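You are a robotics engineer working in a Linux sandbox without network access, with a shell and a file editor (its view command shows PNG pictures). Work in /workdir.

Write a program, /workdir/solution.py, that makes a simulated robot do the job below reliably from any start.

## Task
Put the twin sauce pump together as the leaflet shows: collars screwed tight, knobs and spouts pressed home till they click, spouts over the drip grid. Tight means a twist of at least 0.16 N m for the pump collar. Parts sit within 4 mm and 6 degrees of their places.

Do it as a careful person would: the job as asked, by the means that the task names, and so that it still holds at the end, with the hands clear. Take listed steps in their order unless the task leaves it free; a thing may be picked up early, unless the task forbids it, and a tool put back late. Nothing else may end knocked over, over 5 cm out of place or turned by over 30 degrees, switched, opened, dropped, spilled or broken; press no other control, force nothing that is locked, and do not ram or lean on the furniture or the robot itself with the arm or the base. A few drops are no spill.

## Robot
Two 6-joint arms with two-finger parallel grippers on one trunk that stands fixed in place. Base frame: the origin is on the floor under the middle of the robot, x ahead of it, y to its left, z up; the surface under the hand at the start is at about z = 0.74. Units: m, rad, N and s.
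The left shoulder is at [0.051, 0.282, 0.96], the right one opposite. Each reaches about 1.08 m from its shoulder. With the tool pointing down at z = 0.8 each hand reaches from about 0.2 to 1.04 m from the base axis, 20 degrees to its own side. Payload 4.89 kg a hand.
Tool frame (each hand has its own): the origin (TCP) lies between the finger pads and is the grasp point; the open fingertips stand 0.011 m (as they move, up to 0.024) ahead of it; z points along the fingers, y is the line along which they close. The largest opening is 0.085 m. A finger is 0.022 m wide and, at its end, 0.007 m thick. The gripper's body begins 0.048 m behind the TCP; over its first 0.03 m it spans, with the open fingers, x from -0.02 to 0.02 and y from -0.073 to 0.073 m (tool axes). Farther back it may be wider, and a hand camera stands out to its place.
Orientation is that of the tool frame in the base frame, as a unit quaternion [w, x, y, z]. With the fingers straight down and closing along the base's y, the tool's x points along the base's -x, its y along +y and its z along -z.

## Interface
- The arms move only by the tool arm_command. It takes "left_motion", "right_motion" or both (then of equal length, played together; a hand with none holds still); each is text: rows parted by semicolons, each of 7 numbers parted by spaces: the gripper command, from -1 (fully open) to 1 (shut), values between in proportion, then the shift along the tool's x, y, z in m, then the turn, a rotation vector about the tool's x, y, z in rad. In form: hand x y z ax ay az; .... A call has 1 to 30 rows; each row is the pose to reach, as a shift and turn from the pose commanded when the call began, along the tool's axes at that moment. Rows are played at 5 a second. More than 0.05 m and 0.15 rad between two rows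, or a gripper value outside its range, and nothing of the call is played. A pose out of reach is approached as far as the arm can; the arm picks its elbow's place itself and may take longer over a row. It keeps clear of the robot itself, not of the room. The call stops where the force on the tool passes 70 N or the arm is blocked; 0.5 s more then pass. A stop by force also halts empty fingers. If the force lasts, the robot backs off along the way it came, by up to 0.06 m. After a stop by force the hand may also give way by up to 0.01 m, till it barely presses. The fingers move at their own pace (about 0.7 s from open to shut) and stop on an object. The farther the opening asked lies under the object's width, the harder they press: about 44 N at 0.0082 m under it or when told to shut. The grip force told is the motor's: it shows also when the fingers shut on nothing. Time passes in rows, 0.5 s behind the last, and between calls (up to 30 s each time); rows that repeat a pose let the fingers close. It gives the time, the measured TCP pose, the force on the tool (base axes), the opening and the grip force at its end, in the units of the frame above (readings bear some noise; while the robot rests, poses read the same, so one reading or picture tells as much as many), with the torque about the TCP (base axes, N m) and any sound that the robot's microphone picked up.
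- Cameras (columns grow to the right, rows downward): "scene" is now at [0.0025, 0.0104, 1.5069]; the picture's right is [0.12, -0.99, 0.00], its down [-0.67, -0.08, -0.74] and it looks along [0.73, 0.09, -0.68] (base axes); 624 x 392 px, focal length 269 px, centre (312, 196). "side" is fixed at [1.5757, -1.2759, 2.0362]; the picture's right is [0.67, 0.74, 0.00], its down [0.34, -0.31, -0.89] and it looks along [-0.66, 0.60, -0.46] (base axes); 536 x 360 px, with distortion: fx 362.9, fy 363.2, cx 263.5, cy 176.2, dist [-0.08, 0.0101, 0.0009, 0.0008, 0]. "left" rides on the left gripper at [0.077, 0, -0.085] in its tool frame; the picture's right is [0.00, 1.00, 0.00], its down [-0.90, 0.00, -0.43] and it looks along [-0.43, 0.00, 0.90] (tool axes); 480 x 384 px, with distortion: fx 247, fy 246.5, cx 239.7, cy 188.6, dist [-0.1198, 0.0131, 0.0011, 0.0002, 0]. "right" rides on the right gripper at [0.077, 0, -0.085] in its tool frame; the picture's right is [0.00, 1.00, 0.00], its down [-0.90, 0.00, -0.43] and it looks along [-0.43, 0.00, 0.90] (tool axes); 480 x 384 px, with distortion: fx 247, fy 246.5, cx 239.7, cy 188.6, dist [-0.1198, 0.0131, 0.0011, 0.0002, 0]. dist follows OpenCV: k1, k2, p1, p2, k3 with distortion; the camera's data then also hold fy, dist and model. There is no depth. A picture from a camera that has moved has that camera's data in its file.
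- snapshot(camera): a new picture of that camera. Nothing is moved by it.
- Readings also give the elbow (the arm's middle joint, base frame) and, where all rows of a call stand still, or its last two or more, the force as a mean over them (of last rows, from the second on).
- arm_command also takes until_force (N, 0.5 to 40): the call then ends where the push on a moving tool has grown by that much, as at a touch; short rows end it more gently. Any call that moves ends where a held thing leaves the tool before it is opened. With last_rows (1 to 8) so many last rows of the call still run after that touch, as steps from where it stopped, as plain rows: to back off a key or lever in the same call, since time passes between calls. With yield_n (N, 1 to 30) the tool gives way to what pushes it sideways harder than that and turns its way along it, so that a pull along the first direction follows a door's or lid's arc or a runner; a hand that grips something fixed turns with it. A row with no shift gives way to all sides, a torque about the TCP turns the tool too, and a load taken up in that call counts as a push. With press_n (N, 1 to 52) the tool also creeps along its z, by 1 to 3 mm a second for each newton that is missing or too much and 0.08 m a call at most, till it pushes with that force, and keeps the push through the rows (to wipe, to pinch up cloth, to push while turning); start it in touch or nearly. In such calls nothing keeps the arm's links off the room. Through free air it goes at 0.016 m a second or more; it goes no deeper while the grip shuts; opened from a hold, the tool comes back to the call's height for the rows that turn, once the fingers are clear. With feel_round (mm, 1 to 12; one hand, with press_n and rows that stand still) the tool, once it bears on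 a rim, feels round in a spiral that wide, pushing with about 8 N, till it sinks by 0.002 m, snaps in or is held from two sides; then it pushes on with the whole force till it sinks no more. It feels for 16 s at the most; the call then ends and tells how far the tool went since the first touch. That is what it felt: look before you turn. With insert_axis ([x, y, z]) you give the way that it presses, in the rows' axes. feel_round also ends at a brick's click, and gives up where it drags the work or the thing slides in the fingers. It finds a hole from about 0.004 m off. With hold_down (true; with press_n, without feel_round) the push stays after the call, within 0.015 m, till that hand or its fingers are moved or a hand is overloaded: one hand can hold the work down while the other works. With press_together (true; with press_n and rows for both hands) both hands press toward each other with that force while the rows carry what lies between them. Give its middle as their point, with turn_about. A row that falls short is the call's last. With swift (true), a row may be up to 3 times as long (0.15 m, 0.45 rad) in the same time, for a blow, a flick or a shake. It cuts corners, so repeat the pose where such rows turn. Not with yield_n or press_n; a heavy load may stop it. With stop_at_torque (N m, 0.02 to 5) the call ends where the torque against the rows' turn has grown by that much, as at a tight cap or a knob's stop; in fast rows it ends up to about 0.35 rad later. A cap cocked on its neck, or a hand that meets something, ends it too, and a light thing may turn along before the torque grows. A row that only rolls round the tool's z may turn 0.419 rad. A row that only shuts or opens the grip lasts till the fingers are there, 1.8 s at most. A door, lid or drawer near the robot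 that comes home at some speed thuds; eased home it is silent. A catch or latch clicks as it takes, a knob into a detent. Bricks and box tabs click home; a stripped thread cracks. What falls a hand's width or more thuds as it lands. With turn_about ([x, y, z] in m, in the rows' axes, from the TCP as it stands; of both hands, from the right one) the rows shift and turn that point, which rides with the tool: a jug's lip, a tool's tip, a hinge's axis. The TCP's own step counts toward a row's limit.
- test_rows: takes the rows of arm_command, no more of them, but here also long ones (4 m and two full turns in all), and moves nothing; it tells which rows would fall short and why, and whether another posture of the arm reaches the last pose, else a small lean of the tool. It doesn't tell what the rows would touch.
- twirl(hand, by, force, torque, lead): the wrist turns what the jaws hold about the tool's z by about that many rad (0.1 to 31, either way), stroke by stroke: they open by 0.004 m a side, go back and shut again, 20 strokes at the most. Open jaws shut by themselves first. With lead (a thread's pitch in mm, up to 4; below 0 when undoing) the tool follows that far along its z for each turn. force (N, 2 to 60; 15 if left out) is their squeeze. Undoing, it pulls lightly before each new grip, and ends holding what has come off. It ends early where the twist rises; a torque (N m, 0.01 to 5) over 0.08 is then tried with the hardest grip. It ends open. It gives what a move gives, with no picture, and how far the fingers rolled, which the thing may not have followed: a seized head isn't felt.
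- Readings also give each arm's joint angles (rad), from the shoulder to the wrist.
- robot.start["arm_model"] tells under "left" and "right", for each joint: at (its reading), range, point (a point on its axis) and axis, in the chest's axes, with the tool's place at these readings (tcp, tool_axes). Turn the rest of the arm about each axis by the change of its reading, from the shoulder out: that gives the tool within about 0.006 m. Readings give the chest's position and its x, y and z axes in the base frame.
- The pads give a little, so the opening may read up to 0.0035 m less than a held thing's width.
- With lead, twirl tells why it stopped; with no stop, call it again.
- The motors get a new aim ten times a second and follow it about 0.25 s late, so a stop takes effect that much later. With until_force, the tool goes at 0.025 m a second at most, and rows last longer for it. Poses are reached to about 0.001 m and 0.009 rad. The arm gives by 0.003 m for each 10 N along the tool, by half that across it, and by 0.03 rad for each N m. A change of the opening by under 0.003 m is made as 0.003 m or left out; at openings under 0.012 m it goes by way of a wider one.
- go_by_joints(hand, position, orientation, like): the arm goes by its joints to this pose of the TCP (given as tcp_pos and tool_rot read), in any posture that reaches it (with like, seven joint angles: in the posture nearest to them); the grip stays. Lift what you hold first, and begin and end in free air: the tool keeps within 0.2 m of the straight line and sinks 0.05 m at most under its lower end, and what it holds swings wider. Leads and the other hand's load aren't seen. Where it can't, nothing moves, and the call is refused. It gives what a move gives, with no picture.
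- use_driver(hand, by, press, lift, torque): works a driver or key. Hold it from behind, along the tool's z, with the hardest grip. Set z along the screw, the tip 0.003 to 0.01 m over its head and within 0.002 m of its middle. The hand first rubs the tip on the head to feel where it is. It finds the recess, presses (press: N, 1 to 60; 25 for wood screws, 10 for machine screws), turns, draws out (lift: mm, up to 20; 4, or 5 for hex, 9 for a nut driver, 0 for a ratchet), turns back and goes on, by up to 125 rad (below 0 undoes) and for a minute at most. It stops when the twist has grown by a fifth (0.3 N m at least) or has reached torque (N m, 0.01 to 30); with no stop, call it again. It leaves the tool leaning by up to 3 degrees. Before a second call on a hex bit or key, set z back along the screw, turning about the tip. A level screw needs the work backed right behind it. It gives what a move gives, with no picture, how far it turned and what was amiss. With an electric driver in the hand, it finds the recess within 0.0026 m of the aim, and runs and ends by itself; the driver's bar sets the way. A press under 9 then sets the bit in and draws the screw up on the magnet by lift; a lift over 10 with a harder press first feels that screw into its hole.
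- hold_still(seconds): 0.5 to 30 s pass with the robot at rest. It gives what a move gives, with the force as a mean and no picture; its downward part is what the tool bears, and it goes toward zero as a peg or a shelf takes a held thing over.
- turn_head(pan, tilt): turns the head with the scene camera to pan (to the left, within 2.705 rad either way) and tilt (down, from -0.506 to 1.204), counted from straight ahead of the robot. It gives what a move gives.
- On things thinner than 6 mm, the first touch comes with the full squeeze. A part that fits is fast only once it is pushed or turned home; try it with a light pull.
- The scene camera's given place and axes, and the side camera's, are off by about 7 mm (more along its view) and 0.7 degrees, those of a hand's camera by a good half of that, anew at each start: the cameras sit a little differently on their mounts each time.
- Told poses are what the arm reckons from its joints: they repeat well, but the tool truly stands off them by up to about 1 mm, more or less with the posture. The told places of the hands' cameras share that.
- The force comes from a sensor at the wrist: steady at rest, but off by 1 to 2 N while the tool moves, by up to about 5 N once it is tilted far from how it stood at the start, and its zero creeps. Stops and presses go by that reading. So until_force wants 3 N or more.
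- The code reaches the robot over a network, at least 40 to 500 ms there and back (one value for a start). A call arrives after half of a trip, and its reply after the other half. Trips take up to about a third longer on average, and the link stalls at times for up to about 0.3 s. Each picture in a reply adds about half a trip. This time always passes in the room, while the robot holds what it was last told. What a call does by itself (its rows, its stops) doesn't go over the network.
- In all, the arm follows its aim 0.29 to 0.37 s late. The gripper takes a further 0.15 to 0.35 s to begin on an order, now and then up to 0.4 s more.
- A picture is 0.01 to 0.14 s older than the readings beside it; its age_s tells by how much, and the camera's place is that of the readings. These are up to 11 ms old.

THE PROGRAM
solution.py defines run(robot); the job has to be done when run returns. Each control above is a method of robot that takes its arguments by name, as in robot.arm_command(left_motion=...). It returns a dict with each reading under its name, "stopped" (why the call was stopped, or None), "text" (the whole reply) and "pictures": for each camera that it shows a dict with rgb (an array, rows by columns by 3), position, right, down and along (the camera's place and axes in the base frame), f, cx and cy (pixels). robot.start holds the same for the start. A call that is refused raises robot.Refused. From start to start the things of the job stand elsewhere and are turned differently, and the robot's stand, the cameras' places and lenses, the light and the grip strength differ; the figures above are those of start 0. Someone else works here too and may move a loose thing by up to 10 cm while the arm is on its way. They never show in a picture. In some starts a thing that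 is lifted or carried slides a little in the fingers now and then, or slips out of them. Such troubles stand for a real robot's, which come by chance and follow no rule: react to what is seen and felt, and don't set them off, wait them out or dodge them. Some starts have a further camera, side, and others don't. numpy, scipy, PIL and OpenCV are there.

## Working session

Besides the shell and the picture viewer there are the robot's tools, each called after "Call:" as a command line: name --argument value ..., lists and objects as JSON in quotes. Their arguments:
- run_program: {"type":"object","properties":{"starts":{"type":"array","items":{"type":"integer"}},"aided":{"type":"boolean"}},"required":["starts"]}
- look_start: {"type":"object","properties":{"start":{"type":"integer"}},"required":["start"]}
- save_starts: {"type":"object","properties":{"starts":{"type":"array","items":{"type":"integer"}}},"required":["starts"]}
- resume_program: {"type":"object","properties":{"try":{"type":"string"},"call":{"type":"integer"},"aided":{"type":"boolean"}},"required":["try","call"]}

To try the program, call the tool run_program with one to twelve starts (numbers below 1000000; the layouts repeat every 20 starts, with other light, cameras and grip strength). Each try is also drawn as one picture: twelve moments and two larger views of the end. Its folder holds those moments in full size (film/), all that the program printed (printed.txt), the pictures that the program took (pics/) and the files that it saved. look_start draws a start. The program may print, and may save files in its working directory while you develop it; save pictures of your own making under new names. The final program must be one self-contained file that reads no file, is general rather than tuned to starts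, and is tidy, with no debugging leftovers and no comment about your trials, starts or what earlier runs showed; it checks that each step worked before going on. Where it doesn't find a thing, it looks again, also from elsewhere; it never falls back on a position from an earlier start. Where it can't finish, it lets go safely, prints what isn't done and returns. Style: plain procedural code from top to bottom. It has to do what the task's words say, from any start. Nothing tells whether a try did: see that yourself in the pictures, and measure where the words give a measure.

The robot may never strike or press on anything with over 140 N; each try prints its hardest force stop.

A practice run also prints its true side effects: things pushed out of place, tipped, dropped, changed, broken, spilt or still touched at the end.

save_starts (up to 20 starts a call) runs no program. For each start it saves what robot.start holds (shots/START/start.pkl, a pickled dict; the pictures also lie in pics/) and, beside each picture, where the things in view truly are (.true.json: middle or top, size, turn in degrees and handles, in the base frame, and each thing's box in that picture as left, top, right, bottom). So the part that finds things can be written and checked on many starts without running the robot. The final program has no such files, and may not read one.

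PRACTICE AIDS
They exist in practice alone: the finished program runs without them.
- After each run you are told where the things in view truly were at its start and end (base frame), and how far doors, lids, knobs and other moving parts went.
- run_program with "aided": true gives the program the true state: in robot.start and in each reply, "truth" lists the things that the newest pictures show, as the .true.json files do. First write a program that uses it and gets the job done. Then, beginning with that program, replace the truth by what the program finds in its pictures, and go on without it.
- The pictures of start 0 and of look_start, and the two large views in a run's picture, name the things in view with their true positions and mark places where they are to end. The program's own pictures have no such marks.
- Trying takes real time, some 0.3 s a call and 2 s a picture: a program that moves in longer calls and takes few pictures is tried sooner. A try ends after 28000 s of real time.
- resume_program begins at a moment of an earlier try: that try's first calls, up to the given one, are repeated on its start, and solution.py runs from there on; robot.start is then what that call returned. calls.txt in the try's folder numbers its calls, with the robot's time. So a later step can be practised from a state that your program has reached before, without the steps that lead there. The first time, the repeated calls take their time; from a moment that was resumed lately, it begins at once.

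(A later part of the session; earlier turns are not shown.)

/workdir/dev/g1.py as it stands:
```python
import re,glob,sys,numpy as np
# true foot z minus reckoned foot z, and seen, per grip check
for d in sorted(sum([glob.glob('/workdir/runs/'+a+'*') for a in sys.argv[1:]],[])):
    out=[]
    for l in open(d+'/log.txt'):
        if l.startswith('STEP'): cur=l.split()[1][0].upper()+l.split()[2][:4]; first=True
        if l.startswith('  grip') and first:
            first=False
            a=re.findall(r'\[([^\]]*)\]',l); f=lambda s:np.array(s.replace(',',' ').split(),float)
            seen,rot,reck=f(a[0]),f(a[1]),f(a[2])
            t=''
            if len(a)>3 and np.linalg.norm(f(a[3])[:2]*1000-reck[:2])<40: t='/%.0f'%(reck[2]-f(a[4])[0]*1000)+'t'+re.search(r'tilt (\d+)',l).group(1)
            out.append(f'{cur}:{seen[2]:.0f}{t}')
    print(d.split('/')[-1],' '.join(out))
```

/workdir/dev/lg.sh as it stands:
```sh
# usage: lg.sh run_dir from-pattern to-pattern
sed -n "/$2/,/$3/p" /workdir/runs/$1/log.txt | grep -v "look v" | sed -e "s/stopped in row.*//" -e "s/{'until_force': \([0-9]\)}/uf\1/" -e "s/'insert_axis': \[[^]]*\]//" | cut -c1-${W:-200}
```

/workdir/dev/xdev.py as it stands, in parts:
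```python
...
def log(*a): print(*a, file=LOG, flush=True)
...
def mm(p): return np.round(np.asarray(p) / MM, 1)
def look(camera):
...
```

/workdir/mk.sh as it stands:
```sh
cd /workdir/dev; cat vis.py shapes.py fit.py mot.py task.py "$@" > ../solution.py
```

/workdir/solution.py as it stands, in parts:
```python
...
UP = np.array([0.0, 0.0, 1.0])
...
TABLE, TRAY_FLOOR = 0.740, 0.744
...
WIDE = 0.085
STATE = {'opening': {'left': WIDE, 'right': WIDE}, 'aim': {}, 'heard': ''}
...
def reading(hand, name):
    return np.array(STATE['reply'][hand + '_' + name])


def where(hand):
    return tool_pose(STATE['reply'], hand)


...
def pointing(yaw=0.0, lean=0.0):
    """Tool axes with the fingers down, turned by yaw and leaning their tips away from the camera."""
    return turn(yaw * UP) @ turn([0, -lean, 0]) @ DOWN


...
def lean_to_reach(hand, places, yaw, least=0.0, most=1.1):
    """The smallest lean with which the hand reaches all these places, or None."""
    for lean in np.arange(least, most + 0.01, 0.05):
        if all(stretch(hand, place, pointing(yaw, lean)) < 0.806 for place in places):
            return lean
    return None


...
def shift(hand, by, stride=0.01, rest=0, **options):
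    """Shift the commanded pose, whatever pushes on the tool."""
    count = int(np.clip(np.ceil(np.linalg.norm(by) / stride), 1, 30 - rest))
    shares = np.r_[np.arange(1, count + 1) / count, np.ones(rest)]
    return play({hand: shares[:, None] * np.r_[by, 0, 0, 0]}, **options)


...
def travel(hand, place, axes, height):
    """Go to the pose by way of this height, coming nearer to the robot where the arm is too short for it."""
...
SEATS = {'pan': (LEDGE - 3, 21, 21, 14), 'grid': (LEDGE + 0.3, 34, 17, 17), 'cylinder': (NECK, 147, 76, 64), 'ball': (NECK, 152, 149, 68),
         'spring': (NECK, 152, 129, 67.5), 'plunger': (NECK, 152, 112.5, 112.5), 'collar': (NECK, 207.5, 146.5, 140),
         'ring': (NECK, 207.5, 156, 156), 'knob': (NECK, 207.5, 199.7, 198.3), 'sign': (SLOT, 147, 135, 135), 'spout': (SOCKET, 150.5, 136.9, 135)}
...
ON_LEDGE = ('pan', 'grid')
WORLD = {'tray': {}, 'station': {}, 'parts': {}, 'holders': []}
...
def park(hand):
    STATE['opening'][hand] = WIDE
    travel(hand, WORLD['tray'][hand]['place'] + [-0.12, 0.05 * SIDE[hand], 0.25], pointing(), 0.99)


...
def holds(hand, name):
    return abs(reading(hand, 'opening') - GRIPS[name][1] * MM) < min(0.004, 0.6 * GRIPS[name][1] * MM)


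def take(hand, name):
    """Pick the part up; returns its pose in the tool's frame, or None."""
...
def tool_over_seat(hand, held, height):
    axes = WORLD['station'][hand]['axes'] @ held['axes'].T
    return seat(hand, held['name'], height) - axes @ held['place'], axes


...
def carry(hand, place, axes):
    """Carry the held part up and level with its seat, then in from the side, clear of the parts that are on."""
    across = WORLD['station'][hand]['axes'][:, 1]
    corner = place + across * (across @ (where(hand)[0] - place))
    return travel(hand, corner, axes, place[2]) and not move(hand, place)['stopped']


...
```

Call:
run_program --starts '[8,9,14,19,20,21,22,23,24,26,27,28]' --aided true

```text
start 8: the program ran to its end; ended at 1212 s after 635 calls; force stops 0; side effects: none; picture: runs/020_start8/film.png
truly, at the start (base frame, m): sauce pump station middle [0.916, 0.057, 0.815], turned -83.0 degrees; pump cylinder middle [0.909, 0.44, 0.788], turned -90.0 degrees; valve ball middle [0.748, 0.356, 0.753], turned -90.0 degrees; pump spring middle [0.829, 0.441, 0.766], turned -90.0 degrees; pump plunger middle [0.908, 0.355, 0.791], turned -90.0 degrees; portion ring middle [0.749, 0.441, 0.751], turned -90.0 degrees; ketchup sign middle [0.748, 0.271, 0.765], turned -90.0 degrees; pump cylinder middle [0.91, -0.17, 0.788], turned -90.0 degrees; valve ball middle [0.75, -0.255, 0.753], turned -90.0 degrees; pump spring middle [0.83, -0.17, 0.766], turned -90.0 degrees; pump plunger middle [0.91, -0.255, 0.791], turned -90.0 degrees; portion ring middle [0.75, -0.17, 0.751], turned -90.0 degrees; mustard sign middle [0.75, -0.34, 0.765], turned -90.0 degrees; drip pan middle [0.683, 0.357, 0.754], turned -90.0 degrees; drip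 grid middle [0.685, -0.255, 0.76], turned -90.0 degrees; pump collar middle [0.828, 0.356, 0.752], turned -90.0 degrees
truly, at the end (base frame, m): sauce pump station middle [0.911, 0.059, 0.815], turned -89.0 degrees; pump cylinder middle [0.96, 0.124, 0.848], turned -90.0 degrees; pump plunger middle [0.96, 0.124, 0.9], turned -89.0 degrees; portion ring middle [0.96, 0.125, 0.903], turned -101.0 degrees; ketchup sign middle [1.006, 0.124, 0.896], turned -88.0 degrees; pump cylinder middle [0.961, -0.006, 0.848], turned -92.0 degrees; pump spring middle [0.961, -0.006, 0.83], turned -86.0 degrees; pump plunger middle [0.962, -0.006, 0.9], turned -89.0 degrees; portion ring middle [0.961, -0.005, 0.903], turned -89.0 degrees; mustard sign middle [1.009, -0.005, 0.896], turned -89.0 degrees; drip pan middle [0.843, 0.058, 0.764], turned -89.0 degrees; drip grid middle [0.844, 0.058, 0.774], turned -89.0 degrees; pump collar middle [0.96, 0.124, 0.888], turned -78.0 degrees; red pump knob middle [0.96, 0.124, 0.95], turned -90.0 degrees; pump spout middle [0.872, 0.122, 0.916], turned -88.0 degrees; pump collar middle [0.961, -0.006, 0.888], turned -81.0 degrees
search left collar

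start 9: the program ran to its end; ended at 1233 s after 610 calls; force stops 0; side effects: none; picture: runs/020_start9/film.png
truly, at the start (base frame, m): sauce pump station middle [0.905, 0.051, 0.815], turned -89.0 degrees; pump cylinder middle [0.91, 0.44, 0.788], turned -90.0 degrees; valve ball middle [0.75, 0.355, 0.753], turned -90.0 degrees; pump spring middle [0.83, 0.44, 0.766], turned -90.0 degrees; pump plunger middle [0.91, 0.355, 0.791], turned -90.0 degrees; portion ring middle [0.75, 0.44, 0.751], turned -90.0 degrees; ketchup sign middle [0.75, 0.27, 0.765], turned -90.0 degrees; pump cylinder middle [0.91, -0.17, 0.788], turned -90.0 degrees; valve ball middle [0.75, -0.255, 0.753], turned -90.0 degrees; pump spring middle [0.83, -0.17, 0.766], turned -90.0 degrees; pump plunger middle [0.91, -0.255, 0.791], turned -90.0 degrees; portion ring middle [0.75, -0.17, 0.751], turned -90.0 degrees; mustard sign middle [0.75, -0.34, 0.765], turned -90.0 degrees; drip pan middle [0.685, 0.355, 0.754], turned -90.0 degrees; drip grid middle [0.685, -0.255, 0.76], turned -90.0 degrees; pump collar middle [0.83, 0.355, 0.752], turned -90.0 degrees
truly, at the end (base frame, m): sauce pump station middle [0.898, 0.054, 0.815], turned -90.0 degrees; pump cylinder middle [0.948, 0.119, 0.848], turned -90.0 degrees; pump plunger middle [0.948, 0.119, 0.9], turned -89.0 degrees; portion ring middle [0.947, 0.119, 0.903], turned -89.0 degrees; ketchup sign middle [0.994, 0.12, 0.896], turned -90.0 degrees; pump cylinder middle [0.949, -0.01, 0.848], turned -91.0 degrees; pump plunger middle [0.949, -0.01, 0.9], turned -94.0 degrees; portion ring middle [0.949, -0.011, 0.903], turned -90.0 degrees; mustard sign middle [0.994, -0.01, 0.896], turned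 -90.0 degrees; drip pan middle [0.831, 0.054, 0.764], turned -89.0 degrees; drip grid middle [0.83, 0.054, 0.774], turned -89.0 degrees; pump collar middle [0.948, 0.12, 0.888], turned -145.0 degrees; red pump knob middle [0.948, 0.119, 0.95], turned -89.0 degrees; pump spout middle [0.86, 0.118, 0.916], turned -89.0 degrees; pump collar middle [0.949, -0.01, 0.888], turned -81.0 degrees; yellow pump knob middle [0.949, -0.01, 0.95], turned -102.0 degrees

start 14: the program ran to its end; ended at 1223 s after 611 calls; force stops 0; side effects: none; picture: runs/020_start14/film.png
truly, at the start (base frame, m): sauce pump station middle [0.878, 0.048, 0.815], turned -82.0 degrees; pump cylinder middle [0.91, 0.44, 0.788], turned -90.0 degrees; valve ball middle [0.75, 0.355, 0.753], turned -90.0 degrees; pump spring middle [0.83, 0.44, 0.766], turned -90.0 degrees; pump plunger middle [0.91, 0.355, 0.791], turned -90.0 degrees; portion ring middle [0.75, 0.44, 0.751], turned -90.0 degrees; ketchup sign middle [0.75, 0.27, 0.765], turned -90.0 degrees; pump cylinder middle [0.91, -0.17, 0.788], turned -90.0 degrees; valve ball middle [0.75, -0.255, 0.753], turned -90.0 degrees; pump spring middle [0.83, -0.17, 0.766], turned -90.0 degrees; pump plunger middle [0.91, -0.255, 0.791], turned -90.0 degrees; portion ring middle [0.75, -0.17, 0.751], turned -90.0 degrees; mustard sign middle [0.75, -0.34, 0.765], turned -90.0 degrees; drip pan middle [0.685, 0.355, 0.754], turned -90.0 degrees; drip grid middle [0.685, -0.255, 0.76], turned -90.0 degrees; pump collar middle [0.83, 0.355, 0.752], turned -90.0 degrees
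truly, at the end (base frame, m): sauce pump station middle [0.871, 0.051, 0.815], turned -88.0 degrees; pump cylinder middle [0.919, 0.117, 0.848], turned -88.0 degrees; pump spring middle [0.918, 0.117, 0.83], turned -89.0 degrees; pump plunger middle [0.919, 0.118, 0.9], turned -88.0 degrees; portion ring middle [0.918, 0.118, 0.903], turned -88.0 degrees; ketchup sign middle [0.966, 0.119, 0.896], turned -88.0 degrees; pump cylinder middle [0.922, -0.013, 0.848], turned -87.0 degrees; pump plunger middle [0.923, -0.012, 0.9], turned -88.0 degrees; portion ring middle [0.923, -0.012, 0.903], turned -88.0 degrees; mustard sign middle [0.97, -0.01, 0.896], turned -88.0 degrees; drip pan middle [0.804, 0.049, 0.764], turned -88.0 degrees; drip grid middle [0.803, 0.049, 0.774], turned -89.0 degrees; pump collar middle [0.919, 0.118, 0.888], turned -80.0 degrees; red pump knob middle [0.919, 0.118, 0.95], turned -88.0 degrees; pump spout middle [0.831, 0.114, 0.916], turned -88.0 degrees; pump collar middle [0.923, -0.012, 0.888], turned -80.0 degrees

start 19: the program ran to its end; ended at 1316 s after 621 calls; force stops 0; side effects: pump spout is still touched; picture: runs/020_start19/film.png
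truly, at the start (base frame, m): sauce pump station middle [0.974, 0.064, 0.815], turned -93.0 degrees; pump cylinder middle [0.91, 0.44, 0.788], turned -90.0 degrees; valve ball middle [0.75, 0.355, 0.753], turned -90.0 degrees; pump spring middle [0.83, 0.44, 0.766], turned -90.0 degrees; pump plunger middle [0.91, 0.355, 0.791], turned -90.0 degrees; portion ring middle [0.75, 0.44, 0.751], turned -90.0 degrees; ketchup sign middle [0.75, 0.27, 0.765], turned -90.0 degrees; pump cylinder middle [0.91, -0.17, 0.788], turned -90.0 degrees; valve ball middle [0.75, -0.255, 0.753], turned -90.0 degrees; pump spring middle [0.83, -0.17, 0.766], turned -90.0 degrees; pump plunger middle [0.91, -0.255, 0.791], turned -90.0 degrees; portion ring middle [0.75, -0.17, 0.751], turned -90.0 degrees; mustard sign middle [0.75, -0.34, 0.765], turned -90.0 degrees; drip pan middle [0.685, 0.355, 0.754], turned -90.0 degrees; drip grid middle [0.685, -0.255, 0.76], turned -90.0 degrees; pump collar middle [0.83, 0.355, 0.752], turned -90.0 degrees
truly, at the end (base frame, m): sauce pump station middle [0.734, 0.05, 0.815], turned -93.0 degrees; pump cylinder middle [0.787, 0.113, 0.848], turned -94.0 degrees; pump plunger middle [0.787, 0.113, 0.9], turned -82.0 degrees; ketchup sign middle [0.833, 0.111, 0.896], turned -93.0 degrees; pump cylinder middle [0.781, -0.017, 0.848], turned -93.0 degrees; pump spring middle [0.78, -0.016, 0.83], turned -116.0 degrees; pump plunger middle [0.781, -0.017, 0.9], turned -93.0 degrees; portion ring middle [0.781, -0.017, 0.903], turned -93.0 degrees; mustard sign middle [0.826, -0.019, 0.896], turned -93.0 degrees; drip pan middle [0.667, 0.054, 0.764], turned -93.0 degrees; drip grid middle [0.667, 0.054, 0.774], turned -93.0 degrees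; pump collar middle [0.787, 0.113, 0.888], turned -86.0 degrees; red pump knob middle [0.787, 0.113, 0.95], turned -93.0 degrees; pump spout middle [0.699, 0.119, 0.96], turned -94.0 degrees; pump collar middle [0.78, -0.017, 0.888], turned 172.0 degrees; yellow pump knob middle [0.781, -0.017, 0.95], turned -95.0 degrees
search right grid
Stopped: the left spout does not go in. Not done: left spout, right spout

start 20: the program ran to its end; ended at 1163 s after 613 calls; force stops 0; side effects: none; picture: runs/020_start20/film.png
truly, at the start (base frame, m): sauce pump station middle [0.957, 0.061, 0.815], turned -90.0 degrees; pump cylinder middle [0.91, 0.44, 0.788], turned -90.0 degrees; valve ball middle [0.75, 0.355, 0.753], turned -90.0 degrees; pump spring middle [0.83, 0.44, 0.766], turned -90.0 degrees; pump plunger middle [0.91, 0.355, 0.791], turned -90.0 degrees; portion ring middle [0.75, 0.44, 0.751], turned -90.0 degrees; ketchup sign middle [0.75, 0.27, 0.765], turned -90.0 degrees; pump cylinder middle [0.91, -0.17, 0.788], turned -90.0 degrees; valve ball middle [0.75, -0.255, 0.753], turned -90.0 degrees; pump spring middle [0.83, -0.17, 0.766], turned -90.0 degrees; pump plunger middle [0.91, -0.255, 0.791], turned -90.0 degrees; portion ring middle [0.75, -0.17, 0.751], turned -90.0 degrees; mustard sign middle [0.75, -0.34, 0.765], turned -90.0 degrees; drip pan middle [0.685, 0.355, 0.754], turned -90.0 degrees; drip grid middle [0.685, -0.255, 0.76], turned -90.0 degrees; pump collar middle [0.83, 0.355, 0.752], turned -90.0 degrees
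truly, at the end (base frame, m): sauce pump station middle [0.949, 0.063, 0.815], turned -90.0 degrees; pump cylinder middle [0.999, 0.128, 0.848], turned -89.0 degrees; pump plunger middle [0.999, 0.128, 0.9], turned -90.0 degrees; portion ring middle [0.999, 0.128, 0.903], turned -90.0 degrees; ketchup sign middle [1.046, 0.128, 0.896], turned -90.0 degrees; pump cylinder middle [0.999, -0.002, 0.848], turned -92.0 degrees; pump spring middle [0.999, -0.003, 0.83], turned -85.0 degrees; pump plunger middle [0.998, -0.002, 0.9], turned -91.0 degrees; portion ring middle [0.998, -0.001, 0.903], turned -91.0 degrees; mustard sign middle [1.044, -0.002, 0.896], turned -91.0 degrees; drip pan middle [0.882, 0.064, 0.764], turned -90.0 degrees; drip grid middle [0.882, 0.064, 0.774], turned -90.0 degrees; pump collar middle [0.999, 0.128, 0.888], turned -85.0 degrees; red pump knob middle [0.999, 0.128, 0.95], turned -90.0 degrees; pump spout middle [0.911, 0.129, 0.916], turned -91.0 degrees; pump collar middle [0.998, -0.002, 0.888], turned -84.0 degrees
slide right sign [-0.  -0.   3.1]

start 21: the program ran to its end; ended at 1253 s after 608 calls; force stops 0; side effects: none; picture: runs/020_start21/film.png
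truly, at the start (base frame, m): sauce pump station middle [0.92, 0.049, 0.815], turned -93.0 degrees; pump cylinder middle [0.91, 0.44, 0.788], turned -90.0 degrees; valve ball middle [0.75, 0.355, 0.753], turned -90.0 degrees; pump spring middle [0.83, 0.44, 0.766], turned -90.0 degrees; pump plunger middle [0.91, 0.355, 0.791], turned -90.0 degrees; portion ring middle [0.75, 0.44, 0.751], turned -90.0 degrees; ketchup sign middle [0.75, 0.27, 0.765], turned -90.0 degrees; pump cylinder middle [0.91, -0.173, 0.788], turned -91.0 degrees; valve ball middle [0.75, -0.257, 0.753], turned -91.0 degrees; pump spring middle [0.83, -0.173, 0.766], turned -91.0 degrees; pump plunger middle [0.91, -0.258, 0.791], turned -91.0 degrees; portion ring middle [0.75, -0.172, 0.751], turned -91.0 degrees; mustard sign middle [0.749, -0.342, 0.765], turned -91.0 degrees; drip pan middle [0.685, 0.355, 0.754], turned -90.0 degrees; drip grid middle [0.685, -0.256, 0.76], turned -91.0 degrees; pump collar middle [0.83, 0.355, 0.752], turned -90.0 degrees
truly, at the end (base frame, m): sauce pump station middle [0.913, 0.05, 0.815], turned -92.0 degrees; pump cylinder middle [0.966, 0.114, 0.848], turned -92.0 degrees; pump spring middle [0.966, 0.115, 0.83], turned -95.0 degrees; pump plunger middle [0.965, 0.113, 0.9], turned -92.0 degrees; portion ring middle [0.965, 0.113, 0.903], turned -92.0 degrees; ketchup sign middle [1.011, 0.112, 0.896], turned -92.0 degrees; pump cylinder middle [0.96, -0.017, 0.848], turned -91.0 degrees; pump spring middle [0.961, -0.018, 0.83], turned -96.0 degrees; pump plunger middle [0.961, -0.017, 0.9], turned -93.0 degrees; portion ring middle [0.96, -0.016, 0.903], turned -93.0 degrees; mustard sign middle [1.007, -0.018, 0.896], turned -92.0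 degrees; drip pan middle [0.844, 0.054, 0.764], turned -92.0 degrees; drip grid middle [0.843, 0.056, 0.774], turned -92.0 degrees; pump collar middle [0.966, 0.113, 0.888], turned -85.0 degrees; red pump knob middle [0.965, 0.113, 0.95], turned -92.0 degrees; pump spout middle [0.878, 0.117, 0.916], turned -94.0 degrees

start 22: the program ran to its end; ended at 1209 s after 600 calls; force stops 0; side effects: none; picture: runs/020_start22/film.png
truly, at the start (base frame, m): sauce pump station middle [0.888, 0.058, 0.815], turned -95.0 degrees; pump cylinder middle [0.899, 0.448, 0.788], turned -87.0 degrees; valve ball middle [0.744, 0.354, 0.753], turned -87.0 degrees; pump spring middle [0.819, 0.443, 0.766], turned -87.0 degrees; pump plunger middle [0.904, 0.363, 0.791], turned -87.0 degrees; portion ring middle [0.739, 0.439, 0.751], turned -87.0 degrees; ketchup sign middle [0.748, 0.269, 0.765], turned -87.0 degrees; pump cylinder middle [0.905, -0.171, 0.788], turned -87.0 degrees; valve ball middle [0.749, -0.263, 0.753], turned -87.0 degrees; pump spring middle [0.825, -0.175, 0.766], turned -87.0 degrees; pump plunger middle [0.909, -0.256, 0.791], turned -87.0 degrees; portion ring middle [0.745, -0.179, 0.751], turned -87.0 degrees; mustard sign middle [0.753, -0.348, 0.765], turned -87.0 degrees; drip pan middle [0.679, 0.351, 0.754], turned -87.0 degrees; drip grid middle [0.684, -0.266, 0.76], turned -87.0 degrees; pump collar middle [0.824, 0.358, 0.752], turned -87.0 degrees
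truly, at the end (base frame, m): sauce pump station middle [0.882, 0.052, 0.815], turned -92.0 degrees; pump cylinder middle [0.934, 0.116, 0.848], turned -84.0 degrees; pump plunger middle [0.934, 0.116, 0.9], turned -88.0 degrees; portion ring middle [0.934, 0.116, 0.903], turned -88.0 degrees; ketchup sign middle [0.98, 0.114, 0.896], turned -91.0 degrees; pump cylinder middle [0.931, -0.014, 0.848], turned -87.0 degrees; pump spring middle [0.93, -0.013, 0.83], turned -86.0 degrees; pump plunger middle [0.931, -0.014, 0.9], turned -89.0 degrees; portion ring middle [0.931, -0.014, 0.903], turned -89.0 degrees; mustard sign middle [0.977, -0.015, 0.896], turned -92.0 degrees; drip pan middle [0.814, 0.054, 0.764], turned -92.0 degrees; drip grid middle [0.813, 0.056, 0.774], turned -91.0 degrees; pump collar middle [0.934, 0.116, 0.888], turned -82.0 degrees; red pump knob middle [0.934, 0.116, 0.95], turned -88.0 degrees; pump spout middle [0.846, 0.117, 0.916], turned -89.0 degrees; pump collar middle [0.931, -0.014, 0.888], turned -80.0 degrees

start 23: the program ran to its end; ended at 1148 s after 617 calls; force stops 0; side effects: none; picture: runs/020_start23/film.png
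truly, at the start (base frame, m): sauce pump station middle [0.893, 0.06, 0.815], turned -95.0 degrees; pump cylinder middle [0.91, 0.44, 0.788], turned -90.0 degrees; valve ball middle [0.75, 0.355, 0.753], turned -90.0 degrees; pump spring middle [0.83, 0.44, 0.766], turned -90.0 degrees; pump plunger middle [0.91, 0.355, 0.791], turned -90.0 degrees; portion ring middle [0.75, 0.44, 0.751], turned -90.0 degrees; ketchup sign middle [0.75, 0.27, 0.765], turned -90.0 degrees; pump cylinder middle [0.91, -0.17, 0.788], turned -90.0 degrees; valve ball middle [0.75, -0.255, 0.753], turned -90.0 degrees; pump spring middle [0.83, -0.17, 0.766], turned -90.0 degrees; pump plunger middle [0.91, -0.255, 0.791], turned -90.0 degrees; portion ring middle [0.75, -0.17, 0.751], turned -90.0 degrees; mustard sign middle [0.75, -0.34, 0.765], turned -90.0 degrees; drip pan middle [0.685, 0.355, 0.754], turned -90.0 degrees; drip grid middle [0.685, -0.255, 0.76], turned -90.0 degrees; pump collar middle [0.83, 0.355, 0.752], turned -90.0 degrees
truly, at the end (base frame, m): sauce pump station middle [0.886, 0.06, 0.815], turned -94.0 degrees; pump cylinder middle [0.941, 0.121, 0.848], turned -99.0 degrees; pump plunger middle [0.941, 0.121, 0.9], turned -93.0 degrees; portion ring middle [0.94, 0.12, 0.903], turned -93.0 degrees; ketchup sign middle [0.988, 0.117, 0.896], turned -94.0 degrees; pump cylinder middle [0.932, -0.009, 0.848], turned -93.0 degrees; pump spring middle [0.933, -0.01, 0.83], turned -93.0 degrees; pump plunger middle [0.931, -0.008, 0.9], turned -95.0 degrees; portion ring middle [0.931, -0.008, 0.903], turned -70.0 degrees; mustard sign middle [0.977, -0.011, 0.896], turned -94.0 degrees; drip pan middle [0.819, 0.064, 0.764], turned -94.0 degrees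; drip grid middle [0.819, 0.064, 0.774], turned -94.0 degrees; pump collar middle [0.941, 0.121, 0.888], turned -86.0 degrees; red pump knob middle [0.941, 0.121, 0.95], turned -89.0 degrees; pump spout middle [0.853, 0.127, 0.916], turned -94.0 degrees; pump collar middle [0.932, -0.009, 0.888], turned -144.0 degrees
slide left sign [0.1 0.1 6.2]

start 24: the program ran to its end; ended at 1285 s after 641 calls; force stops 0; side effects: none; picture: runs/020_start24/film.png
truly, at the start (base frame, m): sauce pump station middle [0.957, 0.048, 0.815], turned -92.0 degrees; pump cylinder middle [0.912, 0.439, 0.788], turned -90.0 degrees; valve ball middle [0.752, 0.354, 0.753], turned -90.0 degrees; pump spring middle [0.832, 0.439, 0.766], turned -90.0 degrees; pump plunger middle [0.912, 0.354, 0.791], turned -90.0 degrees; portion ring middle [0.752, 0.439, 0.751], turned -90.0 degrees; ketchup sign middle [0.753, 0.269, 0.765], turned -90.0 degrees; pump cylinder middle [0.91, -0.17, 0.788], turned -90.0 degrees; valve ball middle [0.75, -0.255, 0.753], turned -90.0 degrees; pump spring middle [0.83, -0.17, 0.766], turned -90.0 degrees; pump plunger middle [0.91, -0.255, 0.791], turned -90.0 degrees; portion ring middle [0.75, -0.17, 0.751], turned -90.0 degrees; mustard sign middle [0.75, -0.34, 0.765], turned -90.0 degrees; drip pan middle [0.687, 0.354, 0.754], turned -90.0 degrees; drip grid middle [0.685, -0.255, 0.76], turned -90.0 degrees; pump collar middle [0.832, 0.354, 0.752], turned -90.0 degrees
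truly, at the end (base frame, m): sauce pump station middle [0.951, 0.049, 0.815], turned -91.0 degrees; pump cylinder middle [1.002, 0.113, 0.848], turned -91.0 degrees; pump plunger middle [1.002, 0.113, 0.9], turned -91.0 degrees; portion ring middle [1.002, 0.112, 0.903], turned -105.0 degrees; ketchup sign middle [1.048, 0.112, 0.896], turned -91.0 degrees; pump cylinder middle [1.001, -0.017, 0.848], turned -90.0 degrees; pump spring middle [1.002, -0.017, 0.83], turned -95.0 degrees; pump plunger middle [1.001, -0.016, 0.9], turned -91.0 degrees; portion ring middle [1.0, -0.016, 0.903], turned -91.0 degrees; mustard sign middle [1.046, -0.017, 0.896], turned -91.0 degrees; drip pan middle [0.884, 0.05, 0.764], turned -91.0 degrees; drip grid middle [0.884, 0.051, 0.774], turned -91.0 degrees; pump collar middle [1.002, 0.113, 0.888], turned 161.0 degrees; red pump knob middle [1.002, 0.113, 0.95], turned -91.0 degrees; pump spout middle [0.914, 0.113, 0.916], turned -87.0 degrees; pump collar middle [1.001, -0.017, 0.888], turned -83.0 degrees
search left ring

start 26: the program ran to its end; ended at 346 s after 181 calls; force stops 0; side effects: none; picture: runs/020_start26/film.png
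truly, at the start (base frame, m): sauce pump station middle [0.905, 0.068, 0.815], turned -88.0 degrees; pump cylinder middle [0.91, 0.44, 0.788], turned -90.0 degrees; valve ball middle [0.75, 0.355, 0.753], turned -90.0 degrees; pump spring middle [0.83, 0.44, 0.766], turned -90.0 degrees; pump plunger middle [0.91, 0.355, 0.791], turned -90.0 degrees; portion ring middle [0.75, 0.44, 0.751], turned -90.0 degrees; ketchup sign middle [0.75, 0.27, 0.765], turned -90.0 degrees; pump cylinder middle [0.915, -0.183, 0.788], turned -91.0 degrees; valve ball middle [0.753, -0.265, 0.753], turned -91.0 degrees; pump spring middle [0.835, -0.181, 0.766], turned -91.0 degrees; pump plunger middle [0.913, -0.268, 0.791], turned -91.0 degrees; portion ring middle [0.755, -0.18, 0.751], turned -91.0 degrees; mustard sign middle [0.751, -0.35, 0.765], turned -91.0 degrees; drip pan middle [0.685, 0.355, 0.754], turned -90.0 degrees; drip grid middle [0.688, -0.263, 0.76], turned -91.0 degrees; pump collar middle [0.83, 0.355, 0.752], turned -90.0 degrees
truly, at the end (base frame, m): sauce pump station middle [0.742, 0.045, 0.815], turned -92.0 degrees; pump cylinder middle [0.91, 0.44, 0.788], turned -90.0 degrees; valve ball middle [0.75, 0.355, 0.753], turned -90.0 degrees; pump spring middle [0.83, 0.44, 0.766], turned -90.0 degrees; pump plunger middle [0.91, 0.355, 0.791], turned -90.0 degrees; portion ring middle [0.75, 0.44, 0.751], turned -90.0 degrees; ketchup sign middle [0.75, 0.27, 0.765], turned -90.0 degrees; pump cylinder middle [0.915, -0.183, 0.788], turned -91.0 degrees; valve ball middle [0.753, -0.265, 0.753], turned -91.0 degrees; pump spring middle [0.835, -0.181, 0.766], turned -91.0 degrees; pump plunger middle [0.913, -0.268, 0.791], turned -91.0 degrees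; portion ring middle [0.755, -0.18, 0.751], turned -91.0 degrees; mustard sign middle [0.751, -0.35, 0.765], turned -91.0 degrees; drip pan middle [0.675, 0.047, 0.764], turned -92.0 degrees; drip grid middle [0.67, -0.069, 0.786], turned -92.0 degrees; pump collar middle [0.83, 0.355, 0.752], turned -90.0 degrees
SLIP call 104 [array([669.2,  17.9, 840. ])] stopped in row 10 (right hand)
search right grid
search right grid
search right grid
search right grid
search right grid
Stopped: the right grid could not be brought to its place. Not done: right grid, left cylinder, right cylinder, left ball, right ball, left spring, right spring, left plunger, right plunger, left collar, right collar, left ring, right ring, left knob, right knob, left sign, right sign, left spout, right spout

start 27: the program ran to its end; ended at 1034 s after 580 calls; force stops 0; side effects: none; picture: runs/020_start27/film.png
truly, at the start (base frame, m): sauce pump station middle [0.934, 0.061, 0.815], turned -85.0 degrees; pump cylinder middle [0.913, 0.442, 0.788], turned -92.0 degrees; valve ball middle [0.751, 0.363, 0.753], turned -92.0 degrees; pump spring middle [0.833, 0.445, 0.766], turned -92.0 degrees; pump plunger middle [0.91, 0.358, 0.791], turned -92.0 degrees; portion ring middle [0.753, 0.448, 0.751], turned -92.0 degrees; ketchup sign middle [0.748, 0.278, 0.765], turned -92.0 degrees; pump cylinder middle [0.91, -0.172, 0.788], turned -89.0 degrees; valve ball middle [0.751, -0.259, 0.753], turned -89.0 degrees; pump spring middle [0.83, -0.173, 0.766], turned -89.0 degrees; pump plunger middle [0.911, -0.257, 0.791], turned -89.0 degrees; portion ring middle [0.75, -0.174, 0.751], turned -89.0 degrees; mustard sign middle [0.752, -0.344, 0.765], turned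 -89.0 degrees; drip pan middle [0.686, 0.365, 0.754], turned -92.0 degrees; drip grid middle [0.686, -0.26, 0.76], turned -89.0 degrees; pump collar middle [0.831, 0.36, 0.752], turned -92.0 degrees
truly, at the end (base frame, m): sauce pump station middle [0.738, 0.051, 0.815], turned -89.0 degrees; pump cylinder middle [0.786, 0.118, 0.848], turned -91.0 degrees; pump spring middle [0.787, 0.117, 0.83], turned -93.0 degrees; pump plunger middle [0.787, 0.117, 0.9], turned -91.0 degrees; portion ring middle [0.786, 0.117, 0.903], turned -91.0 degrees; ketchup sign middle [0.832, 0.118, 0.896], turned -89.0 degrees; pump cylinder middle [0.79, -0.012, 0.848], turned -87.0 degrees; pump spring middle [0.79, -0.014, 0.83], turned -85.0 degrees; pump plunger middle [0.789, -0.012, 0.9], turned -88.0 degrees; portion ring middle [0.789, -0.013, 0.903], turned -88.0 degrees; mustard sign middle [0.835, -0.011, 0.896], turned -88.0 degrees; drip pan middle [0.67, 0.049, 0.764], turned -89.0 degrees; drip grid middle [0.672, 0.049, 0.774], turned -89.0 degrees; pump collar middle [0.786, 0.118, 0.888], turned -88.0 degrees; red pump knob middle [0.787, 0.117, 0.95], turned -91.0 degrees; pump spout middle [0.695, 0.114, 0.915], turned -86.0 degrees
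search left spout
Stopped: the left spout is not to be found. Not done: left spout, right spout

start 28: the program ran to its end; ended at 1205 s after 605 calls; force stops 0; side effects: none; picture: runs/020_start28/film.png
truly, at the start (base frame, m): sauce pump station middle [0.916, 0.057, 0.815], turned -83.0 degrees; pump cylinder middle [0.909, 0.44, 0.788], turned -90.0 degrees; valve ball middle [0.748, 0.356, 0.753], turned -90.0 degrees; pump spring middle [0.829, 0.441, 0.766], turned -90.0 degrees; pump plunger middle [0.908, 0.355, 0.791], turned -90.0 degrees; portion ring middle [0.749, 0.441, 0.751], turned -90.0 degrees; ketchup sign middle [0.748, 0.271, 0.765], turned -90.0 degrees; pump cylinder middle [0.91, -0.17, 0.788], turned -90.0 degrees; valve ball middle [0.75, -0.255, 0.753], turned -90.0 degrees; pump spring middle [0.83, -0.17, 0.766], turned -90.0 degrees; pump plunger middle [0.91, -0.255, 0.791], turned -90.0 degrees; portion ring middle [0.75, -0.17, 0.751], turned -90.0 degrees; mustard sign middle [0.75, -0.34, 0.765], turned -90.0 degrees; drip pan middle [0.683, 0.357, 0.754], turned -90.0 degrees; drip grid middle [0.685, -0.255, 0.76], turned -90.0 degrees; pump collar middle [0.828, 0.356, 0.752], turned -90.0 degrees
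truly, at the end (base frame, m): sauce pump station middle [0.912, 0.056, 0.815], turned -87.0 degrees; pump cylinder middle [0.959, 0.123, 0.848], turned -87.0 degrees; pump spring middle [0.958, 0.124, 0.83], turned -88.0 degrees; pump plunger middle [0.959, 0.123, 0.9], turned -88.0 degrees; portion ring middle [0.958, 0.123, 0.903], turned -87.0 degrees; ketchup sign middle [1.005, 0.126, 0.896], turned -87.0 degrees; pump cylinder middle [0.965, -0.006, 0.848], turned -87.0 degrees; pump spring middle [0.965, -0.006, 0.83], turned -87.0 degrees; pump plunger middle [0.965, -0.006, 0.9], turned -88.0 degrees; portion ring middle [0.965, -0.006, 0.903], turned -87.0 degrees; mustard sign middle [1.01, -0.004, 0.896], turned -87.0 degrees; drip pan middle [0.845, 0.053, 0.764], turned -87.0 degrees; drip grid middle [0.844, 0.054, 0.774], turned -87.0 degrees; pump collar middle [0.958, 0.124, 0.888], turned -81.0 degrees; red pump knob middle [0.959, 0.123, 0.95], turned -87.0 degrees; pump spout middle [0.87, 0.119, 0.916], turned -85.0 degrees
```

```bash
cd /workdir/dev; W=190 sh lg.sh 020_start19 "STEP left spout" "END" | head -40; echo ====; W=190 sh lg.sh 020_start27 "STEP left spout" "END"; echo ====;  W=190 sh lg.sh 020_start26 "STEP right grid" "END" | head -24; python3 g1.py 020 | tr ' ' '\n' | grep -E "start|/-?([3-9]|1[0-9])t|t([3-9]|1[0-9])$" | tr '\n' ' '
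```

```text
STEP left spout call 579 t 1203.2
    locate spout 0.008 [925.4 271.4 743.9] [ 0.   0.  -0.6] s 0.33 m 0.33 n 91 | true [0.89, 0.27, 0.785] yaw -90.0 tilt 1 z [0.743, 0.827]
     585 left uf5 [920.  270.8 825.6] F [-1.0, 0.5, 0.1] o 0.0304 g 0.1  
  take (array([-5.4,  0.6, 81.8]), array(0.0121), array(47.6), array([-0. ,  0. , -0.6]))
  grip [ 0.1  1.  11.9] [-0.  0. -0.] s 0.32 n 69 reck [729.1 115.  916.5] | true [0.694, 0.117, 0.957] yaw -92.0 tilt 2 z [0.915, 1.0]
    locate station 0.004 [734.1  50.6 740.2] [ 0.  0. -3.] s 0.60 m 0.60 n 338 | true [0.734, 0.05, 0.815] yaw -93.0 tilt 0 z [0.74, 0.891]
     593 left uf5 [723.8 115.6 982.2] F [-0.7, 0.0, -0.3] o 0.0121 g 48.5  
     598 left uf5 [724.1 117.4 972.4] F [0.0, -0.5, 0.7] o 0.0121 g 48.1 
      foot [ -7.7  65.3 150.5]
     599 left {'press_n': 8, 'feel_round': 4} [723.9 116.9 971.5] F [-0.2, 2.1, 7.8] o 0.0121 g 48.0  ['the left tool went since the first touch: [0.0, -0.0004, -0.0009]']
      foot [ -7.6  65.4 149.6]
     600 left uf5 [723.8 116.8 971.4] F [0.0, 0.3, 0.3] o 0.0121 g 48.0 
      foot [ -7.5  65.2 149.5]
  grip [ 0.  -0.5  8.9] [-0. -0. -0.] s 0.24 n 58 reck [728.5 115.1 915.2] | true [0.692, 0.118, 0.959] yaw -93.0 tilt 2 z [0.917, 1.002]
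    locate station 0.004 [733.9  50.2 740.3] [ 0.   0.  -2.9] s 0.57 m 0.57 n 335 | true [0.734, 0.05, 0.815] yaw -93.0 tilt 0 z [0.74, 0.891]
     604 left uf5 [724.1 115.5 983. ] F [-0.7, 0.7, -0.6] o 0.0121 g 48.0  
     609 left uf5 [723.9 116.1 971.6] F [-0.5, 0.6, 0.4] o 0.0121 g 47.8 
      foot [ -7.8  64.9 149.6]
     610 left {'press_n': 8, 'feel_round': 7} [729.7 117.1 970.7] F [-0.5, 2.6, 7.2] o 0.0121 g 47.8  ['the left tool went since the first touch: [0.0059, 0.0009, -0.0009]']
      foot [ -1.9  66.4 148.7]
     611 left uf5 [729.6 117.2 970.8] F [0.2, 0.6, 1.3] o 0.0121 g 47.7 
      foot [ -2.   66.5 148.8]
  grip [ 0.  -0.1  8.1] [ 0. -0.  0.] s 0.19 n 60 reck [735.6 116.5 914.8] | true [0.699, 0.119, 0.959] yaw -94.0 tilt 2 z [0.916, 1.002]
    locate station 0.004 [734.2  50.3 740.5] [ 0.   0.  -2.9] s 0.55 m 0.55 n 342 | true [0.734, 0.05, 0.815] yaw -93.0 tilt 0 z [0.74, 0.891]
     615 left uf5 [723.9 115.7 983.3] F [-0.5, 0.1, 0.5] o 0.0121 g 47.5  
     618 left uf5 [723.9 116.4 970.8] F [-0.7, 0.2, 1.5] o 0.0121 g 47.6 
      foot [ -7.8  65.2 148.6]
     619 left {'press_n': 8, 'feel_round': 10} [730.3 117.8 970. ] F [-1.5, 1.6, 6.1] o 0.0121 g 47.4  ['the left tool went since the first touch: [0.0062, 0.0012, -0.0008]']
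      foot [ -1.7  66.9 147.7]
     620 left uf5 [730.  117.8 970. ] F [-1.0, 0.8, 0.9] o 0.0121 g 48.2 
      foot [ -1.8  66.6 147.8]
END 621 1315.8
====
STEP left spout call 548 t 976.6
    locate spout 0.008 [916.9 271.1 744. ] [ 0.  0. -3.] s 0.37 m 0.37 n 90 | true [0.887, 0.273, 0.785] yaw -92.0 tilt 1 z [0.743, 0.827]
     554 left uf5 [910.7 271.6 824.9] F [-1.0, -0.7, 1.1] o 0.0297 g 0.2  
  take (array([-6.3, -0.4, 81.1]), array(0.012), array(37.8), array([-0.,  0., -3.]))
  grip [-0.1 -0.6 12.3] [ 0. -0.  0.] s 0.19 n 65 reck [729.4 115.5 916. ] | true [0.699, 0.115, 0.94] yaw -88.0 tilt 1 z [0.898, 0.982]
    locate station 0.004 [738.2  50.8 740.8] [0.  0.  1.4] s 0.54 m 0.54 n 339 | true [0.738, 0.051, 0.815] yaw -89.0 tilt 0 z [0.74, 0.891]
     562 left uf5 [722.8 115.9 982.2] F [0.1, -0.1, 0.1] o 0.012 g 37.7  
     568 left uf5 [723.2 115.1 974.1] F [-0.2, 0.1, 0.5] o 0.012 g 37.8 
      foot [ -7.8  65.1 152.1]
     569 left {'press_n': 8, 'feel_round': 4} [723.5 115.1 980.1] F [-2.3, 0.2, 8.7] o 0.0 g 27.9  ['the left tool went since the first touch: [0.0005, 0.0, 0.0061]']
      foot [ -7.7  64.9 158.1]
     570 left uf5 [723.2 115.5 979.6] F [-0.8, 0.5, 1.1] o 0.0 g 31.3 
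      foot [ -7.9  65.2 157.6]
  SEARCH left spout
    locate spout 0.15 [834.8 206.3 743.9] [ 0.   0.  -1.8] s 0.12 m 0.13 n 278 | true [0.695, 0.114, 0.915] yaw -86.0 tilt 5 z [0.871, 0.959]
END 580 1034.0
====
STEP right grid call 92 t 202.4
    locate grid 0.008 [ 687.9 -264.   744.8] [ 0.   0.  -0.8] s 0.61 m 0.61 n 120 | true [0.688, -0.263, 0.76] yaw -91.0 tilt 0 z [0.744, 0.776]
     97 right uf5 [ 683.2 -263.9  827.2] F [0.2, -0.4, 0.1] o 0.0304 g 0.0  
    locate grid 0.008 [ 688.1 -264.2  745. ] [ 0.   0.  -0.8] s 0.58 m 0.58 n 120 | true [0.688, -0.263, 0.76] yaw -91.0 tilt 0 z [0.744, 0.776]
     100 right uf5 [ 683.4 -264.8  785.2] F [0.2, -0.2, -0.4] o 0.0304 g 0.1  
  take (array([ 3.2, -0. , 40.4]), array(0.012), array(39.8), array([ -0.1, -11.5,  -0.8]))
     104 right {} [669.2  17.9 840. ] F [0.3, -1.0, -0.4] o 0.0 g 28.8 
  SEARCH right grid
    locate grid 0.15 [ 613.2 -260.8  745. ] [ 0.   0.  -0.8] s 0.23 m 0.24 n 360 | true [0.67, -0.069, 0.786] yaw -92.0 tilt 16 z [0.744, 0.828]
    locate grid 0.008 [ 607.8 -253.4  745. ] [0.  0.  0.2] s 0.18 m 0.23 n 120 | true [0.67, -0.069, 0.786] yaw -92.0 tilt 16 z [0.744, 0.828]
  take None
  SEARCH right grid
    locate grid 0.15 [ 610.4 -370.5  745. ] [0.  0.  0.1] s 0.28 m 0.31 n 324 | true [0.67, -0.069, 0.786] yaw -92.0 tilt 16 z [0.744, 0.828]
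    locate grid 0.008 [ 607.4 -374.6  745. ] [0.  0.  0.2] s 0.22 m 0.26 n 120 | true [0.67, -0.069, 0.786] yaw -92.0 tilt 16 z [0.744, 0.828]
     134 right uf5 [ 602.7 -373.9  827.4] F [0.2, 0.0, -0.2] o 0.0304 g 0.1  
    locate grid 0.008 [ 605.1 -382.9  745. ] [0.  0.  0.3] s 0.21 m 0.26 n 120 | true [0.67, -0.069, 0.786] yaw -92.0 tilt 16 z [0.744, 0.828]
  take None
  SEARCH right grid
    locate grid 0.15 [ 610.1 -506.1  745. ] [0.  0.  0.4] s 0.27 m 0.27 n 313 | true [0.67, -0.069, 0.786] yaw -92.0 tilt 16 z [0.744, 0.828]
    locate grid 0.008 [ 607.6 -508.9  745. ] [0.  0.  0.3] s 0.22 m 0.22 n 120 | true [0.67, -0.069, 0.786] yaw -92.0 tilt 16 z [0.744, 0.828]
     151 right uf5 [ 602.7 -509.6  827.3] F [0.2, -0.3, 0.2] o 0.03 g 0.1  
    locate grid 0.008 [ 604.9 -506.2  745. ] [0.  0.  0.4] s 0.22 m 0.22 n 120 | true [0.67, -0.069, 0.786] yaw -92.0 tilt 16 z [0.744, 0.828]
     154 right uf5 [ 600.  -506.1  785.6] F [0.5, -0.4, 0.3] o 0.03 g 0.0  
  take None
020_start14 020_start19 020_start20 Rsign:3/3t0 Lspou:5/5t5 020_start21 020_start22 Lpan:3/8t1 Rball:10/-6t0 020_start23 Lball:12/-3t1 Lsign:6/5t1 020_start24 Rsign:3/5t1 020_start26 Lpan:10/12t2 020_start27 Lspou:12/18t1 020_start28 020_start8 Lball:13/-3t0 020_start9 
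```

```bash
cd /workdir/dev; for d in ../runs/018* ../runs/019* ../runs/020*; do echo -n "$(basename $d): "; awk '/^STEP/{s=substr($2,1,1) $3} /feel_round/{printf "%s ", s}' $d/log.txt; echo; done; cat ../runs/020_start26/calls.txt | sed -n 98,106p | cut -c1-150
```

```text
018_start0: lsign rspout 
018_start1: rsign 
018_start4: rgrid lspout rspout 
018_start5: rgrid lsign lspout rspout 
019_start11: rsign lspout rspout 
019_start14: 
019_start15: rcollar lsign lspout 
019_start18: 
019_start19: rgrid rgrid rgrid 
019_start6: rspout 
019_start8: 
019_start9: rsign rsign rsign 
020_start14: rspout 
020_start19: lspout lspout lspout 
020_start20: lsign rsign lspout 
020_start21: rgrid rspout 
020_start22: rgrid lspout rspout 
020_start23: lspout 
020_start24: rgrid lsign lspout rspout 
020_start26: 
020_start27: lspout 
020_start28: lspout rspout 
020_start8: rgrid lcollar lsign lspout 
020_start9: lspout rspout 
98 211.1 s snapshot
99 212.4 s arm_command
100 215.6 s arm_command
101 217.5 s arm_command
102 219.9 s arm_command
103 221.0 s arm_command
104 223.7 s arm_command
105 225.6 s arm_command
106 227.7 s arm_command
```

```bash
cd /workdir/dev
cat > xdrop.py <<'E'

# ---- dev: forced drops
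RNG = np.random.default_rng()
DROP = {'rows': None}
_call2 = call
def call(control, **a):
    if control == 'arm_command' and DROP['rows'] is not None and DROP['armed']():
        key = DROP['hand'] + '_motion'
        rows = a[key].split('; ')
        if DROP['rows'] < len(rows):
            k = DROP['rows']; DROP['rows'] = None
            a[key] = '; '.join(r if i < k else '-1 ' + r.split(' ', 1)[1] for i, r in enumerate(rows[:k + 4]))
            _call2(control, **a)
            _call2(control, **{key: '-1 0 0 0 0 0 0; -1 0 0 0 0 0 0; -1 0 0 0 0 0 0'})
            r = _call2(control, **{key: rows[0].split(' ')[0] + ' 0 0 0 0 0 0'})
            STATE['aim'].pop(DROP['hand'], None)
            log('  DROPPED at', mm(where(DROP['hand'])[0]))
            r = STATE['reply'] = dict(r, stopped='stopped: the held thing left the tool')
            return r
        DROP['rows'] -= len(rows)
    return _call2(control, **a)
def arm_drop(hand, name, most=32):
    DROP.update(hand=hand, rows=int(RNG.integers(3, most)), armed=lambda: reading(hand, 'finger_force') > 15 and holds(hand, name))
E
cat > xds.py <<'E'

def fit_part(hand, name):
    log('STEP', hand, name, 'call', CALLS[0])
    arm_drop(hand, name, 22 if name in ON_LEDGE else 32)
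    try:
        held = take(hand, name)
    except Stuck:
        held = None
    if held is None:
        DROP['rows'] = None; log('  NOT TAKEN'); shift(hand, 0.04 * UP); park(hand); return
    if holds(hand, name):
        carry(hand, *tool_over_seat(hand, held, SEATS[name][1] + 25))
    if DROP['rows'] is not None:
        DROP['rows'] = 0; shift(hand, 0.003 * UP, rest=3)
    WORLD['parts'].pop((hand, name))
    at = where(hand)[0] + [0, -0.1 * (name == 'pan'), 0]
    STATE['opening'][hand] = WIDE
    seen = []
    for offset, yaw in (((-0.03, 0, 0.25), 0), ((-0.03, 0.05, 0.25), -0.6), ((-0.03, -0.05, 0.25), 0.6)):
        travel(hand, np.r_[min(at[0], 0.83), at[1], TRAY_FLOOR] + offset, pointing(yaw), 0.99)
        look(hand)
        seen += [t for t in TRUTH[0] if name in t['name'].split() and t not in seen]
    old = [p['place'][:2] for (h, n), p in WORLD['parts'].items() if n == name] + GONE.get(name, [])
    seen = [t for t in seen if all(np.linalg.norm(np.array(t['centre'][:2]) - o) > 0.035 * (name == 'spout') + 0.008 for o in old)]
    if seen:
        t = min(seen, key=lambda t: np.linalg.norm(np.array(t['centre'][:2]) - at[:2]))
        GONE.setdefault(name, []).append(np.array(t['centre'][:2]))
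        log('  LIES', t['centre'], t['yaw'], t['tilt'], t['foot_top_z'], 'from', mm(at))
        c = np.array(t['centre'])
        if 0.5 < c[0] < 1.0 and c[2] > 0.7:
            near_station = abs(c[1] - 0.05) < 0.24
            for yaw in (0, -0.8, 0.8):
                place = np.r_[c[:2], max(c[2] + 0.1, 0.86 + 0.06 * near_station)]
                lean = lean_to_reach(hand, [place], yaw, 0, 0.5)
                if lean is not None:
                    travel(hand, place, pointing(yaw, lean), 0.92); look(hand)
    else:
        log('  LOST from', mm(at))
    park(hand)
GONE = {}
def push_station_back(home): pass
E
cd ..; sh mk.sh xdev.py xdrop.py xds.py; python3 -c "import ast;ast.parse(open('solution.py').read())"
```

```text
(no output)
```

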